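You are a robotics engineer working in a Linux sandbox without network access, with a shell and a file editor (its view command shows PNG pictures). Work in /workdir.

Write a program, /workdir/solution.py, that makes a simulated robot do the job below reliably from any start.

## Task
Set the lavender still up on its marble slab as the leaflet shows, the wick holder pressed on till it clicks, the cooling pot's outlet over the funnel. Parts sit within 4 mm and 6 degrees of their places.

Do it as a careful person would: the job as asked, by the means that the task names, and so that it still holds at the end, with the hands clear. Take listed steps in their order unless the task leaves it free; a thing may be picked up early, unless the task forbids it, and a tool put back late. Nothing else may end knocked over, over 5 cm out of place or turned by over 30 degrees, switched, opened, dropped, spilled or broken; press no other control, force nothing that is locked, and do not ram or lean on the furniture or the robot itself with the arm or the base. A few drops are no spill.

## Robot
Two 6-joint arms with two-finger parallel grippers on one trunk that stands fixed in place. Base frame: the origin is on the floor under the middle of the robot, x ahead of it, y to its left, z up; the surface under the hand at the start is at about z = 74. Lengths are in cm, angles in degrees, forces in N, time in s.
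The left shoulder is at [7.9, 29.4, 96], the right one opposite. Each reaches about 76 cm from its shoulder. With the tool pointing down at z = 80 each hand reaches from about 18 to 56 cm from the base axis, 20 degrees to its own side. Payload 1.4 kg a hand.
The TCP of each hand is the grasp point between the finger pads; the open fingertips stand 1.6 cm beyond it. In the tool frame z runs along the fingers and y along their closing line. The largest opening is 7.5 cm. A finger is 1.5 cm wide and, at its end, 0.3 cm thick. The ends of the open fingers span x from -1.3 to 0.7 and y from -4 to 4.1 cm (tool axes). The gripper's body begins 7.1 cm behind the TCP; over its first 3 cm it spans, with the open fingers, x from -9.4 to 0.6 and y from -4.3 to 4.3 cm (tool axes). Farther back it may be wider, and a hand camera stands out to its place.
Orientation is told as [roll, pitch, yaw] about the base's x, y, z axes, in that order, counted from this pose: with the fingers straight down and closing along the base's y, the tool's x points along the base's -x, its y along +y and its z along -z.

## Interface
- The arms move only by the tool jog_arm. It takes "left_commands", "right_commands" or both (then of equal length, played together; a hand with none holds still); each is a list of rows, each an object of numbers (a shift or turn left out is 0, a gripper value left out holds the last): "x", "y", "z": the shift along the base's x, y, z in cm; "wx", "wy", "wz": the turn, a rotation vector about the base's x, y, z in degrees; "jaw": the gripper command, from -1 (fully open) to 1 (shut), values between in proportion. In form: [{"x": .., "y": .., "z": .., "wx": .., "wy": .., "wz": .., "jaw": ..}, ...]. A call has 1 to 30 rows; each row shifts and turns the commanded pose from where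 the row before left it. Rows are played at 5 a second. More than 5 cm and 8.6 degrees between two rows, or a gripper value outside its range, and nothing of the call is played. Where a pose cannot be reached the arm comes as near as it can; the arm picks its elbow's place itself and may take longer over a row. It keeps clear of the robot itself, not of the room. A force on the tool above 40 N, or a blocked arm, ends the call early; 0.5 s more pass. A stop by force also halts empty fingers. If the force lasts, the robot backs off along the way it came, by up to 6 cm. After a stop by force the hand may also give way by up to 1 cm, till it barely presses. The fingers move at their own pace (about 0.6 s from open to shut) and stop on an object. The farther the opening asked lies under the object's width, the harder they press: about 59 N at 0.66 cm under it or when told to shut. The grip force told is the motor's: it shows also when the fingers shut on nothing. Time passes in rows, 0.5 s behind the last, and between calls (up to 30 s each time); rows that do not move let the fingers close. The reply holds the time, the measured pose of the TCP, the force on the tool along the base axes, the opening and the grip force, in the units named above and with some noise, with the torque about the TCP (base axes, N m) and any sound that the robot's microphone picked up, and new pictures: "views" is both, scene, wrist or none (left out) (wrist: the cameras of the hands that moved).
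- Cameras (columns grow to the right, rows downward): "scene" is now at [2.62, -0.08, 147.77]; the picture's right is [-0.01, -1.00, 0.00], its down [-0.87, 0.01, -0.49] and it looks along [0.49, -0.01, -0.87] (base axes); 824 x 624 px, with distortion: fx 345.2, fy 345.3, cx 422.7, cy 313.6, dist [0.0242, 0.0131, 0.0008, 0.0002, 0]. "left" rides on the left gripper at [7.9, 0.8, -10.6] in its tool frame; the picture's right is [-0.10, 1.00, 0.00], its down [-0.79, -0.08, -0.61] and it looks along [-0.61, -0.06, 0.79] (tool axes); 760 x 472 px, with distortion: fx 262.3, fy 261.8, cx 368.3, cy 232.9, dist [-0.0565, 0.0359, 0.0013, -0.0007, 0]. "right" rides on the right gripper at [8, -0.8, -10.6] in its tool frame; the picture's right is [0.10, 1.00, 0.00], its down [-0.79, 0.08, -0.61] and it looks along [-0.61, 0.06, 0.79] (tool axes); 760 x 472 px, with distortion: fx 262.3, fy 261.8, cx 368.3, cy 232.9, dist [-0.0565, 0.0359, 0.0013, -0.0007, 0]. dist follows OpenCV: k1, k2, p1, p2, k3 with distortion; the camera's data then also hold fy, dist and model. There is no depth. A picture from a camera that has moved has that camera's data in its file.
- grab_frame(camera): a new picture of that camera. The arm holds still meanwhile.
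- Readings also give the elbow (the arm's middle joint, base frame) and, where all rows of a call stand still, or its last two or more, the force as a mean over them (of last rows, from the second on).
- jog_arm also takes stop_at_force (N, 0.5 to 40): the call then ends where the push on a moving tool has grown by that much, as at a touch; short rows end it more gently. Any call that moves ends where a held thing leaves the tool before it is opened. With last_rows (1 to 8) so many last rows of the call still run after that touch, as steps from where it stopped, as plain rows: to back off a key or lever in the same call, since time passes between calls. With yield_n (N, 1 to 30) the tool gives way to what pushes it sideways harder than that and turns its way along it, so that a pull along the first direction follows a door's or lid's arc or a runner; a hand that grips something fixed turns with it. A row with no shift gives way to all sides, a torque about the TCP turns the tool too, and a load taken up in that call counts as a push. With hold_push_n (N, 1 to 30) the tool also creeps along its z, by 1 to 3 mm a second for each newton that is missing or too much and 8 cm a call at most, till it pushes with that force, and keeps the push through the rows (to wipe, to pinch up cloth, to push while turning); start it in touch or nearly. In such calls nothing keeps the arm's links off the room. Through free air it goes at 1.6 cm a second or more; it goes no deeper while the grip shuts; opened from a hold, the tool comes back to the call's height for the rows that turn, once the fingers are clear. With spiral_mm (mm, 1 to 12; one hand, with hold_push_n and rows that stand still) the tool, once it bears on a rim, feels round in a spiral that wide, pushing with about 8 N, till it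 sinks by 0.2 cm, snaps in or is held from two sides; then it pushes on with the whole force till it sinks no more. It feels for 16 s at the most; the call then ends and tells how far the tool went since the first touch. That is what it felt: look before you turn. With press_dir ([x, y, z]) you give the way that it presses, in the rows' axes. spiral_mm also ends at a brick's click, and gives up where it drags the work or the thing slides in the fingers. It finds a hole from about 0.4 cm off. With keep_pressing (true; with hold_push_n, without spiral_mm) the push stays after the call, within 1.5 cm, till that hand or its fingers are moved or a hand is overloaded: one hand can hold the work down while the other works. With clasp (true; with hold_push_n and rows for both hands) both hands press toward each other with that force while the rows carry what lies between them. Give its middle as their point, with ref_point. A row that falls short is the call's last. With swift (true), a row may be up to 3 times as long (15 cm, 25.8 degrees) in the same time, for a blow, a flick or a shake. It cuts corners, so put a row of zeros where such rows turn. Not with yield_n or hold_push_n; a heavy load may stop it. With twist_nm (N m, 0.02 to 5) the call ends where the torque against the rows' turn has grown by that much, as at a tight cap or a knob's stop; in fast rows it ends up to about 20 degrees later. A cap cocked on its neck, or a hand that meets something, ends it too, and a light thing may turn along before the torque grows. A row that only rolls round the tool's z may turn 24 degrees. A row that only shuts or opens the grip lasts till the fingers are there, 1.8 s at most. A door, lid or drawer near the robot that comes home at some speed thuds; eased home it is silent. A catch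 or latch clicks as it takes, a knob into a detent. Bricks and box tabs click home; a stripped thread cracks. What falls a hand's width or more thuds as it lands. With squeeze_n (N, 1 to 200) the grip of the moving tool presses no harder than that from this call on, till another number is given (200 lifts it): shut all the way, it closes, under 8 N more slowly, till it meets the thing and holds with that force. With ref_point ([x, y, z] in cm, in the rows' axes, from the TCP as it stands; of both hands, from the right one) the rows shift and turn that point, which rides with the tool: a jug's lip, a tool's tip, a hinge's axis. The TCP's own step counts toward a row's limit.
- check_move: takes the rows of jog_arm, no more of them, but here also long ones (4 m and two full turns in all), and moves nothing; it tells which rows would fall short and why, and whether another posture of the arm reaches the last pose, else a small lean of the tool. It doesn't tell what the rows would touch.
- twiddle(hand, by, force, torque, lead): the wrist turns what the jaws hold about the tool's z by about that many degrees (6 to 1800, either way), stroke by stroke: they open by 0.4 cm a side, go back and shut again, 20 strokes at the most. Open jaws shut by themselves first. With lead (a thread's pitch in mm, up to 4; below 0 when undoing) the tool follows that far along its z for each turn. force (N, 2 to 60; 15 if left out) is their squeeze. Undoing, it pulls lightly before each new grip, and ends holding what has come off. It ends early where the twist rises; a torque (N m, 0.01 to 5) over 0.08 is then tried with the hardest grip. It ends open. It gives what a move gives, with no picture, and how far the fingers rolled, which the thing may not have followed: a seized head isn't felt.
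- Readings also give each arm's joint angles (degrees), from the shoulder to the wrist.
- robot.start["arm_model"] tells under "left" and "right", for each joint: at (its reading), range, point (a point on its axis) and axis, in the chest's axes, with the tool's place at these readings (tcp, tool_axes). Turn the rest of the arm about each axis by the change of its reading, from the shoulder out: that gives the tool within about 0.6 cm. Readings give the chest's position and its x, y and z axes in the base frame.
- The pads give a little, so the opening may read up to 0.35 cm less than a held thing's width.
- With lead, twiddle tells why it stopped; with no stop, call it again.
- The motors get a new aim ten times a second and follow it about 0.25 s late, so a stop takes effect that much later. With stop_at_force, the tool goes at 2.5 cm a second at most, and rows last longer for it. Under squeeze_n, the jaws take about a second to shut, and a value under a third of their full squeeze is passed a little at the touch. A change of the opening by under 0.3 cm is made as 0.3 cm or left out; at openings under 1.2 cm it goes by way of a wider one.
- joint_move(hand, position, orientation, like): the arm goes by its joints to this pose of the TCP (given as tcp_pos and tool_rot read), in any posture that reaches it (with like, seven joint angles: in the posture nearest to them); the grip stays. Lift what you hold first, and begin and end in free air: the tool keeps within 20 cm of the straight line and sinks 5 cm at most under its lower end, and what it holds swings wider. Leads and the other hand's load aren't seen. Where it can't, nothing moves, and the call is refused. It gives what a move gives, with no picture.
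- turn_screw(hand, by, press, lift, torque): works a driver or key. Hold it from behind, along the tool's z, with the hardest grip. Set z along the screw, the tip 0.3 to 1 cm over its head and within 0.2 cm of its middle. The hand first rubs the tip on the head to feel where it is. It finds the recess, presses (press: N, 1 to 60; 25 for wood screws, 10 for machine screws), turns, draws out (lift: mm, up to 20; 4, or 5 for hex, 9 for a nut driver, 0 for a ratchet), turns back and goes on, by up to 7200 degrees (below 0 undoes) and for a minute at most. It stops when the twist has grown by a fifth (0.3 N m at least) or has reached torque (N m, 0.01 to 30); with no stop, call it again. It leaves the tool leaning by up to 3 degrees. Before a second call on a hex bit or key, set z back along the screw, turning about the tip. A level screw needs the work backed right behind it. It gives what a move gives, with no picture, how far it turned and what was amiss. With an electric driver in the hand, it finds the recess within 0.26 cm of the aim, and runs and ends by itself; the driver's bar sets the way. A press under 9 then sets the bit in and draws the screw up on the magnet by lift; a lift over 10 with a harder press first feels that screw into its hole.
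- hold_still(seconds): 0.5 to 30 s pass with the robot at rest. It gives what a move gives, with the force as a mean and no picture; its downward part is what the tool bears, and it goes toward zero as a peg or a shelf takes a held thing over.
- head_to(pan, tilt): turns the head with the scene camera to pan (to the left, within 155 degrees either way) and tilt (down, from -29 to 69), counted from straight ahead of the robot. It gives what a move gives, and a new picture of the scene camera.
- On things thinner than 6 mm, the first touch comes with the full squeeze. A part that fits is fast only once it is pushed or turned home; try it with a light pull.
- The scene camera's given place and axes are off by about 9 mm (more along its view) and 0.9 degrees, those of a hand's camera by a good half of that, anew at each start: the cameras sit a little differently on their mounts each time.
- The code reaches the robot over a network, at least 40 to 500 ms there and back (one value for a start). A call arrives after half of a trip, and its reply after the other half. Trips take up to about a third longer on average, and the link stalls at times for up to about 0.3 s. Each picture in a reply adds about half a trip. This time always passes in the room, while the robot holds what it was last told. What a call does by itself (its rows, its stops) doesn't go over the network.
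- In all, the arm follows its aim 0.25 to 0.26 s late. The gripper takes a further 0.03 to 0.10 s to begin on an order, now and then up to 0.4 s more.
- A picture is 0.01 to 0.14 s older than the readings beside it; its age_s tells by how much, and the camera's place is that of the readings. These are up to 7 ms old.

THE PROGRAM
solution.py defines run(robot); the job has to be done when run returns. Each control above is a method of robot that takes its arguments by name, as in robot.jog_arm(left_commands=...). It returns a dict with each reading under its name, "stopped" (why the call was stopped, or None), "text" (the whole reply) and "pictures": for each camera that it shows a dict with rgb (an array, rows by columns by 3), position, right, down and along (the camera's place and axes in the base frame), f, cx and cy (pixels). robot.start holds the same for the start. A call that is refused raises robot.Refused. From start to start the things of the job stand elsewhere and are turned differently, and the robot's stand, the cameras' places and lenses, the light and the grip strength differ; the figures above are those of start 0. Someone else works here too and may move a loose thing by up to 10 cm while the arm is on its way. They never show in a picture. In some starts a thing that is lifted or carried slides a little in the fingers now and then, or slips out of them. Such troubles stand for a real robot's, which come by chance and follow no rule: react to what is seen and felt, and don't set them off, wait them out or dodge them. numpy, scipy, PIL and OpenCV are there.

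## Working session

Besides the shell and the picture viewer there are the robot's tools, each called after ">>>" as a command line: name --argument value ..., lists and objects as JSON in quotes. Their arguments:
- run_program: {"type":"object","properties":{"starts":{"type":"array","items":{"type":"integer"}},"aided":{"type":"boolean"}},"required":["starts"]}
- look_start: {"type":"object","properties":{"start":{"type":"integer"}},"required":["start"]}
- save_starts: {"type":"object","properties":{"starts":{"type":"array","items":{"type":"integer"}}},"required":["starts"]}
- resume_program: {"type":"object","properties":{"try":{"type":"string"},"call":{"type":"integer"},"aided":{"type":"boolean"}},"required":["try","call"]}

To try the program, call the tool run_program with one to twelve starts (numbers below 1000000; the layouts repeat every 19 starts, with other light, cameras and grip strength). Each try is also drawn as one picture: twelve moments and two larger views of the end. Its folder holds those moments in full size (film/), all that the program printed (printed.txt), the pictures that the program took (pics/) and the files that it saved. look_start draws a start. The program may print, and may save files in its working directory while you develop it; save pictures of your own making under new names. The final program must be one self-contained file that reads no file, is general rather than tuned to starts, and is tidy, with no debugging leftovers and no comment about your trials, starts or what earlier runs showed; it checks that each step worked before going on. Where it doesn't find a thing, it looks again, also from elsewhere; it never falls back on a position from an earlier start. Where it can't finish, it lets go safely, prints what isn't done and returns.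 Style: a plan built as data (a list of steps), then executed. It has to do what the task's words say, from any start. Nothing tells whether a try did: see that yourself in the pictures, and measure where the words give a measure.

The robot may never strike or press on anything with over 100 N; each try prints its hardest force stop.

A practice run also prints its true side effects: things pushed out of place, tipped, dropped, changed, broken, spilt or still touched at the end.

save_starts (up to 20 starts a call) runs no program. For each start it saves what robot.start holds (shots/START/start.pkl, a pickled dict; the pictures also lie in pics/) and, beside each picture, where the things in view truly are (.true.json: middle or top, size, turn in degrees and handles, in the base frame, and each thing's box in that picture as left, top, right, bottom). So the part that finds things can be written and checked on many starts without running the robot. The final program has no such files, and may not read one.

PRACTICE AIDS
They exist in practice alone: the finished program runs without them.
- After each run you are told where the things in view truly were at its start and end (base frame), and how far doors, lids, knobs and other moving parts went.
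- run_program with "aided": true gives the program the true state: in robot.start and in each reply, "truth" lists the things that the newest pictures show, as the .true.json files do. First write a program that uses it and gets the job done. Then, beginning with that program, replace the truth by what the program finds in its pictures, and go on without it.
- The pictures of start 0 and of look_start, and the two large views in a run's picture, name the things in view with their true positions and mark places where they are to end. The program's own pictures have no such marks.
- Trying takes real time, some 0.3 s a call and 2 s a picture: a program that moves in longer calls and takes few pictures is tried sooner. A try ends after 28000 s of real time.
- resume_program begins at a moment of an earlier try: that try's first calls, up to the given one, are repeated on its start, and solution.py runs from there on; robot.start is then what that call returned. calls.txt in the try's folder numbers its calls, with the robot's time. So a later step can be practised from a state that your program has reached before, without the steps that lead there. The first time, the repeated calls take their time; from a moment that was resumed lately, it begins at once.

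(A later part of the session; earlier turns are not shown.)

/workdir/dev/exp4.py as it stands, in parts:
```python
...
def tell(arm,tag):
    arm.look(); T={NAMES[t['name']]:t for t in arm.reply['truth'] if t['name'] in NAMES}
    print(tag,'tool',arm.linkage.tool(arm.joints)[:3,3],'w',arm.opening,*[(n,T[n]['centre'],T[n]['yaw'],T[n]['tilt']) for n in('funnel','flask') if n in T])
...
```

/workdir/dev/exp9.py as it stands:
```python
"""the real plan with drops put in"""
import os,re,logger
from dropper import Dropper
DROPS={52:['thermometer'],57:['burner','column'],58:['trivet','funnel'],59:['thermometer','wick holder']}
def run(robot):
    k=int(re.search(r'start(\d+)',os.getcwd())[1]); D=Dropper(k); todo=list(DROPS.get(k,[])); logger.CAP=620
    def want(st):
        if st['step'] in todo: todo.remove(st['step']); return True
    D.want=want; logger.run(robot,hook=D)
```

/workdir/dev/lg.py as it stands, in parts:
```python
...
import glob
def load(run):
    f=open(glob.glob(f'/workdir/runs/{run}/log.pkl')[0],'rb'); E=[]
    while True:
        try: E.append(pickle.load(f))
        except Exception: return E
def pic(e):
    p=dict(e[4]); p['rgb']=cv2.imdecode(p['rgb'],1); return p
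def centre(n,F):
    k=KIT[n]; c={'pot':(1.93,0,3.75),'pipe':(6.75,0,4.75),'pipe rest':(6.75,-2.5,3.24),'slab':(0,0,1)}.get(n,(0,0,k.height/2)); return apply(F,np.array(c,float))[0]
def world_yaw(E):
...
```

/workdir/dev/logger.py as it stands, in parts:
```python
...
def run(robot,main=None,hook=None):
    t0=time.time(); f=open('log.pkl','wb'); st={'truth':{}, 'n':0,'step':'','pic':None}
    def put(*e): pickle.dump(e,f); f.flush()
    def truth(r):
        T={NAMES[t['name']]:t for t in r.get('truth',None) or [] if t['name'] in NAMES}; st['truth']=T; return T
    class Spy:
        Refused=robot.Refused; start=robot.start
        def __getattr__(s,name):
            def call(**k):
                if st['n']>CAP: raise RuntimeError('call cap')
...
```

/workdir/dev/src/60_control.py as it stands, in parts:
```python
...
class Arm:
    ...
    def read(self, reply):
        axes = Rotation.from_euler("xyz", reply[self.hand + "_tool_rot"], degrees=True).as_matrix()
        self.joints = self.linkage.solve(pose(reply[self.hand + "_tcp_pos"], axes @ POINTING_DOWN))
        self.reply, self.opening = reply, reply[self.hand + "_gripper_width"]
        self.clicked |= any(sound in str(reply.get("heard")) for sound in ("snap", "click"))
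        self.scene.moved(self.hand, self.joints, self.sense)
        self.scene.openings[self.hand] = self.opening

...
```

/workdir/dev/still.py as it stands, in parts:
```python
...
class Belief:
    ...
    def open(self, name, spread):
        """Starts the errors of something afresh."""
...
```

>>> run_program --starts '[29,37,32,36,52,57,58,59]' --aided true

```text
start 29: the program ran to its end; ended at 822 s after 331 calls; force stops 0; side effects: none; picture: runs/036_start29/film.png
truly, at the start (base frame, cm): marble slab middle [46.1, -13.7, 75.0], turned -87.0 degrees; spirit burner middle [43.3, 40.5, 75.6], turned -68.0 degrees; iron trivet middle [44.1, 14.3, 76.9], turned 82.0 degrees; copper boiler middle [56.3, 14.7, 77.7], turned -88.0 degrees; copper column middle [67.9, 27.1, 76.8], turned 163.0 degrees; lavender sieve middle [33.0, 22.7, 77.0], turned 168.0 degrees; onion dome middle [55.5, 26.1, 77.3], turned 91.0 degrees; scent flask middle [42.3, -37.6, 76.5], turned -73.0 degrees; little funnel middle [50.5, -37.7, 75.4], turned -24.0 degrees; walnut pedestal middle [33.2, -23.1, 77.5], turned -175.0 degrees; cooling pot middle [61.5, -18.0, 77.7], turned 68.0 degrees; cooling coil middle [36.3, -53.1, 79.2], turned -56.0 degrees; swan neck pipe middle [63.5, -43.0, 79.4], turned -90.0 degrees; still thermometer middle [76.6, -38.8, 75.1], turned 100.0 degrees; wick holder middle [61.1, 0.0, 74.9], turned -10.0 degrees; pipe holder middle [61.0, -43.0, 77.2], turned -90.0 degrees
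truly, at the end (base frame, cm): marble slab middle [46.1, -13.7, 75.0], turned -87.0 degrees; spirit burner middle [45.6, -4.4, 77.0], turned -176.0 degrees; iron trivet middle [45.5, -4.3, 78.3], turned 93.0 degrees; copper boiler middle [45.5, -4.4, 84.1], turned -110.0 degrees; copper column middle [45.5, -4.4, 89.4], turned 147.0 degrees; onion dome middle [45.5, -4.5, 94.6], turned 26.0 degrees; scent flask middle [46.8, -25.0, 77.9], turned -50.0 degrees; little funnel middle [46.8, -25.1, 80.6], turned 39.0 degrees; walnut pedestal middle [46.3, -18.0, 78.9], turned -86.0 degrees; cooling pot middle [46.3, -20.0, 85.5], turned -89.0 degrees; cooling coil middle [46.2, -18.0, 87.9], turned 47.0 degrees; swan neck pipe middle [45.9, -11.2, 96.7], turned -86.0 degrees; still thermometer middle [76.6, -38.8, 75.1], turned 100.0 degrees; pipe holder middle [60.9, -43.0, 77.2], turned -90.0 degrees
[278] Trouble with the thermometer: no arm can take the thermometer to its place.
[281] Trouble with the thermometer: no arm can take the thermometer to its place.
[284] Trouble with the thermometer: no arm can take the thermometer to its place.
[289] Trouble with the thermometer: no arm can take the thermometer to its place.
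[294] Trouble with the thermometer: no arm can take the thermometer to its place.
[299] Trouble with the thermometer: no arm can take the thermometer to its place.
[304] Trouble with the thermometer: no arm can take the thermometer to its place.
[309] Trouble with the thermometer: no arm can take the thermometer to its place.
[314] Trouble with the thermometer: no arm can take the thermometer to its place.
[319] Trouble with the thermometer: no arm can take the thermometer to its place.
[324] Trouble with the thermometer: no arm can take the thermometer to its place.
[329] Trouble with the thermometer: no arm can take the thermometer to its place.
[329] Stopped: the thermometer does not get to its place.
[331] Not done: thermometer onto pipe.
calls 331 sim 821.5 real 2967

start 37: the program ran to its end; ended at 765 s after 293 calls; force stops 0; side effects: none; picture: runs/036_start37/film.png
truly, at the start (base frame, cm): marble slab middle [48.6, -7.8, 75.0], turned -45.0 degrees; spirit burner middle [69.6, 23.7, 75.6], turned 70.0 degrees; iron trivet middle [42.4, 14.9, 76.9], turned -11.0 degrees; copper boiler middle [56.8, 19.5, 77.7], turned 29.0 degrees; copper column middle [46.3, 32.6, 76.8], turned 23.0 degrees; lavender sieve middle [36.1, 33.9, 77.0], turned -138.0 degrees; onion dome middle [38.1, 48.2, 77.3], turned -86.0 degrees; scent flask middle [30.6, -30.0, 76.5], turned -148.0 degrees; little funnel middle [49.6, -54.6, 75.4], turned 29.0 degrees; walnut pedestal middle [39.5, -31.2, 77.5], turned -97.0 degrees; cooling pot middle [49.6, -32.6, 77.7], turned -100.0 degrees; cooling coil middle [50.3, -45.2, 79.2], turned 124.0 degrees; swan neck pipe middle [64.8, -38.4, 79.4], turned -82.0 degrees; still thermometer middle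 [38.4, -46.0, 75.1], turned -1.0 degrees; wick holder middle [53.4, 37.9, 74.9], turned 32.0 degrees; pipe holder middle [62.3, -38.8, 77.2], turned -82.0 degrees
truly, at the end (base frame, cm): marble slab middle [48.6, -7.8, 75.0], turned -45.0 degrees; spirit burner middle [42.1, -1.3, 77.0], turned 23.0 degrees; iron trivet middle [42.0, -1.2, 78.3], turned -45.0 degrees; copper boiler middle [42.0, -1.3, 84.1], turned -1.0 degrees; copper column middle [41.9, -1.4, 89.4], turned -72.0 degrees; onion dome middle [41.9, -1.3, 94.6], turned 145.0 degrees; scent flask middle [56.7, -15.8, 77.9], turned 154.0 degrees; little funnel middle [56.6, -15.8, 80.6], turned 50.0 degrees; walnut pedestal middle [51.6, -10.7, 78.9], turned -21.0 degrees; cooling pot middle [52.8, -12.1, 85.5], turned -47.0 degrees; cooling coil middle [51.4, -10.8, 87.9], turned -165.0 degrees; swan neck pipe middle [46.6, -6.0, 96.7], turned -44.0 degrees; still thermometer middle [41.7, -1.3, 101.5], turned 0.0 degrees; wick holder middle [42.1, -1.3, 78.7], turned 43.0 degrees
[27] Trouble with the burner: the burner is not where it should be.
[293] The still is set up.
calls 293 sim 764.7 real 2939

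start 32: the program ran to its end; ended at 671 s after 299 calls; force stops 0; side effects: none; picture: runs/036_start32/film.png
truly, at the start (base frame, cm): marble slab middle [44.3, -12.5, 75.0], turned -133.0 degrees; spirit burner middle [50.3, 33.0, 75.6], turned 138.0 degrees; iron trivet middle [35.8, 21.9, 76.9], turned -46.0 degrees; copper boiler middle [50.1, 13.0, 77.7], turned -18.0 degrees; copper column middle [33.4, 38.6, 76.8], turned 156.0 degrees; lavender sieve middle [64.2, 37.2, 77.0], turned 130.0 degrees; onion dome middle [43.5, 44.6, 77.3], turned -175.0 degrees; scent flask middle [60.5, -52.4, 76.5], turned -64.0 degrees; little funnel middle [66.0, -23.7, 75.4], turned -39.0 degrees; walnut pedestal middle [38.5, -39.3, 77.5], turned 31.0 degrees; cooling pot middle [54.5, -38.5, 77.7], turned -108.0 degrees; cooling coil middle [39.0, -56.8, 79.2], turned 59.0 degrees; swan neck pipe middle [76.8, -40.0, 79.4], turned -86.0 degrees; still thermometer middle [52.1, -55.5, 75.1], turned 155.0 degrees; wick holder middle [57.0, 24.2, 74.9], turned -36.0 degrees
truly, at the end (base frame, cm): marble slab middle [44.4, -12.5, 75.0], turned -133.0 degrees; iron trivet middle [50.8, -5.6, 78.3], turned -132.0 degrees; copper boiler middle [50.7, -5.7, 84.1], turned -1.0 degrees; copper column middle [50.7, -5.7, 89.4], turned 166.0 degrees; onion dome middle [50.6, -5.8, 94.6], turned 77.0 degrees; scent flask middle [36.5, -20.9, 77.9], turned -86.0 degrees; little funnel middle [36.5, -21.0, 80.6], turned -90.0 degrees; walnut pedestal middle [41.5, -15.6, 78.9], turned -104.0 degrees; cooling pot middle [40.1, -17.1, 85.5], turned -133.0 degrees; cooling coil middle [41.5, -15.7, 87.9], turned 125.0 degrees; swan neck pipe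 middle [46.0, -10.8, 96.7], turned -132.0 degrees; still thermometer middle [50.5, -5.8, 101.5], turned -174.0 degrees
[299] The still is set up.
calls 299 sim 671.0 real 2795

start 36: the program ran to its end; ended at 679 s after 286 calls; force stops 0; side effects: none; picture: runs/036_start36/film.png
truly, at the start (base frame, cm): marble slab middle [44.9, -10.5, 75.0], turned -87.0 degrees; spirit burner middle [51.2, 51.7, 75.6], turned -68.0 degrees; iron trivet middle [33.0, 15.8, 76.9], turned 10.0 degrees; copper boiler middle [47.6, 15.7, 77.7], turned -36.0 degrees; copper column middle [61.1, 29.3, 76.8], turned -148.0 degrees; lavender sieve middle [38.2, 38.3, 77.0], turned -139.0 degrees; onion dome middle [62.4, 14.9, 77.3], turned 153.0 degrees; scent flask middle [68.3, -21.3, 76.5], turned -96.0 degrees; little funnel middle [59.8, -7.6, 75.4], turned -141.0 degrees; walnut pedestal middle [30.3, -22.4, 77.5], turned -9.0 degrees; cooling pot middle [37.4, -43.6, 77.7], turned -101.0 degrees; cooling coil middle [48.7, -44.8, 79.2], turned -118.0 degrees; swan neck pipe middle [62.5, -37.1, 79.4], turned -91.0 degrees; still thermometer middle [44.1, -32.7, 75.1], turned 33.0 degrees; wick holder middle [73.3, 27.7, 74.9], turned -79.0 degrees; pipe holder middle [60.0, -37.1, 77.2], turned -91.0 degrees
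truly, at the end (base frame, cm): marble slab middle [44.9, -10.5, 75.0], turned -87.0 degrees; spirit burner middle [44.5, -1.3, 77.0], turned -132.0 degrees; iron trivet middle [44.3, -1.2, 78.3], turned -87.0 degrees; copper boiler middle [44.4, -1.2, 84.1], turned -71.0 degrees; copper column middle [44.4, -1.3, 89.4], turned 170.0 degrees; onion dome middle [44.4, -1.2, 94.6], turned 130.0 degrees; scent flask middle [45.6, -22.0, 77.9], turned -133.0 degrees; little funnel middle [45.6, -21.9, 80.6], turned -104.0 degrees; walnut pedestal middle [45.2, -14.8, 78.9], turned 89.0 degrees; cooling pot middle [45.3, -16.6, 85.5], turned -88.0 degrees; cooling coil middle [45.2, -14.7, 87.9], turned -56.0 degrees; swan neck pipe middle [44.8, -7.9, 96.7], turned -86.0 degrees; still thermometer middle [44.3, -1.1, 101.5], turned 16.0 degrees; pipe holder middle [59.9, -37.1, 77.2], turned -91.0 degrees
[286] The still is set up.
calls 286 sim 678.7 real 2631

start 52: the program ran to its end; ended at 1197 s after 372 calls; force stops 0; side effects: none; picture: runs/036_start52/film.png
truly, at the start (base frame, cm): marble slab middle [50.8, -14.6, 75.0], turned -88.0 degrees; spirit burner middle [37.6, 1.7, 75.6], turned 8.0 degrees; iron trivet middle [37.4, 22.1, 76.9], turned -86.0 degrees; copper boiler middle [68.0, -9.2, 77.7], turned -7.0 degrees; copper column middle [71.8, 19.2, 76.8], turned -81.0 degrees; lavender sieve middle [45.9, 7.8, 77.0], turned -143.0 degrees; onion dome middle [52.5, 31.4, 77.3], turned -157.0 degrees; scent flask middle [68.9, -29.5, 76.5], turned 40.0 degrees; little funnel middle [68.2, -23.0, 75.4], turned -94.0 degrees; walnut pedestal middle [41.6, -52.2, 77.5], turned 27.0 degrees; cooling pot middle [37.6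, -22.1, 77.7], turned 95.0 degrees; cooling coil middle [51.3, -44.2, 79.2], turned -98.0 degrees; swan neck pipe middle [65.4, -44.2, 79.4], turned -102.0 degrees; still thermometer middle [50.1, -36.8, 75.1], turned -49.0 degrees; wick holder middle [49.1, 16.1, 74.9], turned -83.0 degrees
truly, at the end (base frame, cm): marble slab middle [50.8, -14.6, 75.0], turned -88.0 degrees; spirit burner middle [50.4, -5.3, 77.0], turned -16.0 degrees; iron trivet middle [50.3, -5.3, 78.3], turned -178.0 degrees; copper boiler middle [50.3, -5.3, 84.1], turned 25.0 degrees; copper column middle [50.2, -5.3, 89.4], turned -110.0 degrees; onion dome middle [50.2, -5.3, 94.6], turned 129.0 degrees; scent flask middle [51.2, -26.0, 77.9], turned 84.0 degrees; little funnel middle [51.2, -26.1, 80.6], turned -71.0 degrees; walnut pedestal middle [51.0, -18.7, 78.9], turned 88.0 degrees; cooling pot middle [51.0, -20.7, 85.5], turned -88.0 degrees; cooling coil middle [51.0, -18.7, 87.9], turned -87.0 degrees; swan neck pipe middle [50.5, -11.9, 96.7], turned -87.0 degrees; still thermometer middle [50.2, -5.2, 101.5], turned 174.0 degrees
[130] Trouble with the sieve: the sieve is not where it should be.
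[295] Trouble with the thermometer: the held thing left the tool (practice).
[304] Trouble with the thermometer: the thermometer stands elsewhere than it seemed.
[308] Trouble with the thermometer: the thermometer stands elsewhere than it seemed.
[313] Trouble with the thermometer: the thermometer is not where it should be.
[320] Trouble with the thermometer: no arm can take the thermometer to its place.
[327] Trouble with the thermometer: the thermometer stands elsewhere than it seemed.
[332] Trouble with the thermometer: the thermometer stands elsewhere than it seemed.
[370] The still is set up.
calls 370 sim 1196.5 real 4453

start 57: the program ran to its end; ended at 864 s after 332 calls; force stops 0; side effects: none; picture: runs/036_start57/film.png
truly, at the start (base frame, cm): marble slab middle [42.3, -1.5, 75.0], turned -89.0 degrees; spirit burner middle [42.2, 45.5, 75.6], turned 84.0 degrees; iron trivet middle [46.1, 26.9, 76.9], turned 87.0 degrees; copper boiler middle [30.5, 38.3, 77.7], turned 32.0 degrees; copper column middle [34.1, 22.7, 76.8], turned 107.0 degrees; lavender sieve middle [56.4, 23.6, 77.0], turned 87.0 degrees; onion dome middle [57.9, 7.6, 77.3], turned 147.0 degrees; scent flask middle [33.2, -25.2, 76.5], turned -1.0 degrees; little funnel middle [30.2, -19.0, 75.4], turned 141.0 degrees; walnut pedestal middle [53.9, -3.6, 77.5], turned 4.0 degrees; cooling pot middle [44.4, -38.0, 77.7], turned 66.0 degrees; cooling coil middle [33.5, -42.2, 79.2], turned -99.0 degrees; swan neck pipe middle [58.8, -37.1, 79.4], turned -89.0 degrees; still thermometer middle [60.8, -22.9, 75.1], turned 95.0 degrees; wick holder middle [32.1, 12.2, 74.9], turned -21.0 degrees; pipe holder middle [56.3, -37.2, 77.2], turned -89.0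 degrees
truly, at the end (base frame, cm): marble slab middle [42.3, -1.5, 75.0], turned -89.0 degrees; spirit burner middle [42.1, 7.8, 77.0], turned 92.0 degrees; iron trivet middle [42.1, 7.8, 78.3], turned 90.0 degrees; copper boiler middle [42.1, 7.8, 84.1], turned -96.0 degrees; copper column middle [42.1, 7.8, 89.4], turned 73.0 degrees; onion dome middle [42.2, 7.9, 94.6], turned 153.0 degrees; scent flask middle [42.5, -12.9, 77.9], turned 98.0 degrees; little funnel middle [42.5, -12.9, 80.6], turned -130.0 degrees; walnut pedestal middle [42.4, -5.7, 78.9], turned 70.0 degrees; cooling pot middle [42.4, -7.6, 85.5], turned -90.0 degrees; cooling coil middle [42.5, -5.6, 87.9], turned -103.0 degrees; swan neck pipe middle [42.3, 1.2, 96.7], turned -89.0 degrees; still thermometer middle [42.2, 8.0, 101.5], turned 150.0 degrees; pipe holder middle [56.2, -37.2, 77.2], turned -90.0 degrees
[32] Trouble with the burner: the held thing left the tool (practice).
[48] Trouble with the burner: stopped in row 4 (left hand): the held thing left the tool; the commanded pose is now the measured one.
[127] Trouble with the column: the column is not where it should be.
[139] Trouble with the column: the held thing left the tool (practice).
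[328] The still is set up.
calls 328 sim 863.7 real 3368

start 58: the program ran to its end; ended at 1182 s after 455 calls; force stops 1, the hardest at 40 N; side effects: none; picture: runs/036_start58/film.png
truly, at the start (base frame, cm): marble slab middle [43.8, -0.4, 75.0], turned -162.0 degrees; spirit burner middle [53.5, 33.5, 75.6], turned 15.0 degrees; iron trivet middle [33.1, 21.4, 76.9], turned 118.0 degrees; copper boiler middle [47.2, 22.1, 77.7], turned -84.0 degrees; copper column middle [45.0, 47.6, 76.8], turned 82.0 degrees; lavender sieve middle [44.0, 37.1, 77.0], turned -63.0 degrees; onion dome middle [66.6, 27.6, 77.3], turned 28.0 degrees; scent flask middle [44.5, -19.9, 76.5], turned -41.0 degrees; little funnel middle [55.4, -15.8, 75.4], turned -117.0 degrees; walnut pedestal middle [44.9, -35.1, 77.5], turned 31.0 degrees; cooling pot middle [32.3, -41.9, 77.7], turned 27.0 degrees; cooling coil middle [33.3, -20.9, 79.2], turned -58.0 degrees; swan neck pipe middle [60.8, -40.4, 79.4], turned -103.0 degrees; still thermometer middle [58.6, -22.8, 75.1], turned -125.0 degrees; wick holder middle [27.7, 39.4, 74.9], turned 93.0 degrees; pipe holder middle [58.3, -39.8, 77.2], turned -103.0 degrees
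truly, at the end (base frame, cm): marble slab middle [43.8, -0.4, 75.0], turned -162.0 degrees; spirit burner middle [52.7, 2.4, 77.0], turned -21.0 degrees; iron trivet middle [52.6, 2.5, 78.3], turned 17.0 degrees; copper boiler middle [52.6, 2.4, 84.1], turned -147.0 degrees; copper column middle [52.7, 2.3, 89.4], turned -16.0 degrees; onion dome middle [52.6, 2.3, 94.6], turned -2.0 degrees; scent flask middle [33.0, -3.9, 77.9], turned -23.0 degrees; little funnel middle [32.9, -3.9, 80.6], turned 8.0 degrees; walnut pedestal middle [39.8, -1.8, 78.9], turned 6.0 degrees; cooling pot middle [37.9, -2.3, 85.5], turned -162.0 degrees; cooling coil middle [39.7, -1.7, 87.9], turned 33.0 degrees; swan neck pipe middle [46.1, 0.3, 96.7], turned -163.0 degrees; still thermometer middle [52.5, 2.3, 101.5], turned -32.0 degrees; pipe holder middle [58.3, -39.8, 77.2], turned -102.0 degrees
[73] Trouble with the trivet: the held thing left the tool (practice).
[202] Trouble with the funnel: the held thing left the tool (practice).
[327] Trouble with the thermometer: the thermometer is not where it should be.
[391] Trouble with the thermometer: the thermometer does not go into its seat.
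[425] Trouble with the thermometer: the thermometer is not where it should be.
[451] The still is set up.
calls 451 sim 1181.3 real 4558

start 59: the program ran to its end; ended at 679 s after 147 calls; force stops 0; side effects: none; picture: runs/036_start59/film.png
truly, at the start (base frame, cm): marble slab middle [47.8, 9.4, 75.0], turned -90.0 degrees; spirit burner middle [61.4, 30.6, 75.6], turned -160.0 degrees; iron trivet middle [33.6, 18.0, 76.9], turned -35.0 degrees; copper boiler middle [49.5, 38.5, 77.7], turned -85.0 degrees; copper column middle [36.3, 32.3, 76.8], turned -143.0 degrees; lavender sieve middle [46.2, 59.2, 77.0], turned -136.0 degrees; onion dome middle [60.8, 53.7, 77.3], turned -88.0 degrees; scent flask middle [50.0, -12.4, 76.5], turned 1.0 degrees; little funnel middle [73.3, -14.8, 75.4], turned -150.0 degrees; walnut pedestal middle [44.2, -43.0, 77.5], turned -159.0 degrees; cooling pot middle [42.6, -24.2, 77.7], turned 37.0 degrees; cooling coil middle [55.5, -38.8, 79.2], turned -177.0 degrees; swan neck pipe middle [63.2, -20.0, 79.4], turned -93.0 degrees; still thermometer middle [40.9, -11.9, 75.1], turned 159.0 degrees; wick holder middle [34.0, 48.8, 74.9], turned 105.0 degrees; pipe holder middle [60.7, -19.9, 77.2], turned -93.0 degrees
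truly, at the end (base frame, cm): marble slab middle [47.8, 9.4, 75.0], turned -90.0 degrees; spirit burner middle [47.9, 18.7, 77.0], turned 120.0 degrees; iron trivet middle [33.6, 18.0, 76.9], turned -35.0 degrees; copper boiler middle [49.5, 38.5, 77.7], turned -85.0 degrees; copper column middle [36.3, 32.3, 76.8], turned -143.0 degrees; lavender sieve middle [46.2, 59.2, 77.0], turned -136.0 degrees; onion dome middle [60.8, 53.7, 77.3], turned -88.0 degrees; scent flask middle [50.0, -12.4, 76.5], turned 1.0 degrees; little funnel middle [73.3, -14.8, 75.4], turned -150.0 degrees; walnut pedestal middle [44.2, -43.0, 77.5], turned -159.0 degrees; cooling pot middle [42.6, -24.2, 77.7], turned 37.0 degrees; cooling coil middle [55.5, -38.8, 79.2], turned -177.0 degrees; swan neck pipe middle [63.2, -20.0, 79.4], turned -93.0 degrees; still thermometer middle [40.9, -11.9, 75.1], turned 159.0 degrees; wick holder middle [41.1, 35.7, 74.9], turned 55.0 degrees
[48] Trouble with the wick holder: the held thing left the tool (practice).
[59] Trouble with the wick holder: the wick holder is not where it should be.
[68] Trouble with the wick holder: no arm can take the wick holder to its place.
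[77] Trouble with the wick holder: the wick holder stands elsewhere than it seemed.
[84] Trouble with the wick holder: the fingers did not close on the wick holder as they should.
[93] Trouble with the wick holder: no arm can take the wick holder to its place.
[100] Trouble with the wick holder: no arm can take the wick holder to its place.
[107] Trouble with the wick holder: no arm can take the wick holder to its place.
[114] Trouble with the wick holder: no arm can take the wick holder to its place.
[129] Trouble with the wick holder: the wick holder stands elsewhere than it seemed.
[133] Trouble with the wick holder: the wick holder stands elsewhere than it seemed.
[141] Trouble with the wick holder: the fingers did not close on the wick holder as they should.
[141] Stopped: the wick holder does not get to its place.
[145] Not done: wick holder onto burner, trivet onto slab, boiler onto trivet, column onto boiler, sieve onto column, dome onto column, flask onto slab, funnel onto flask, pedestal onto slab, pot onto pedestal, coil onto pot, pipe onto dome, thermometer onto pipe.
calls 145 sim 679.2 real 2054
```

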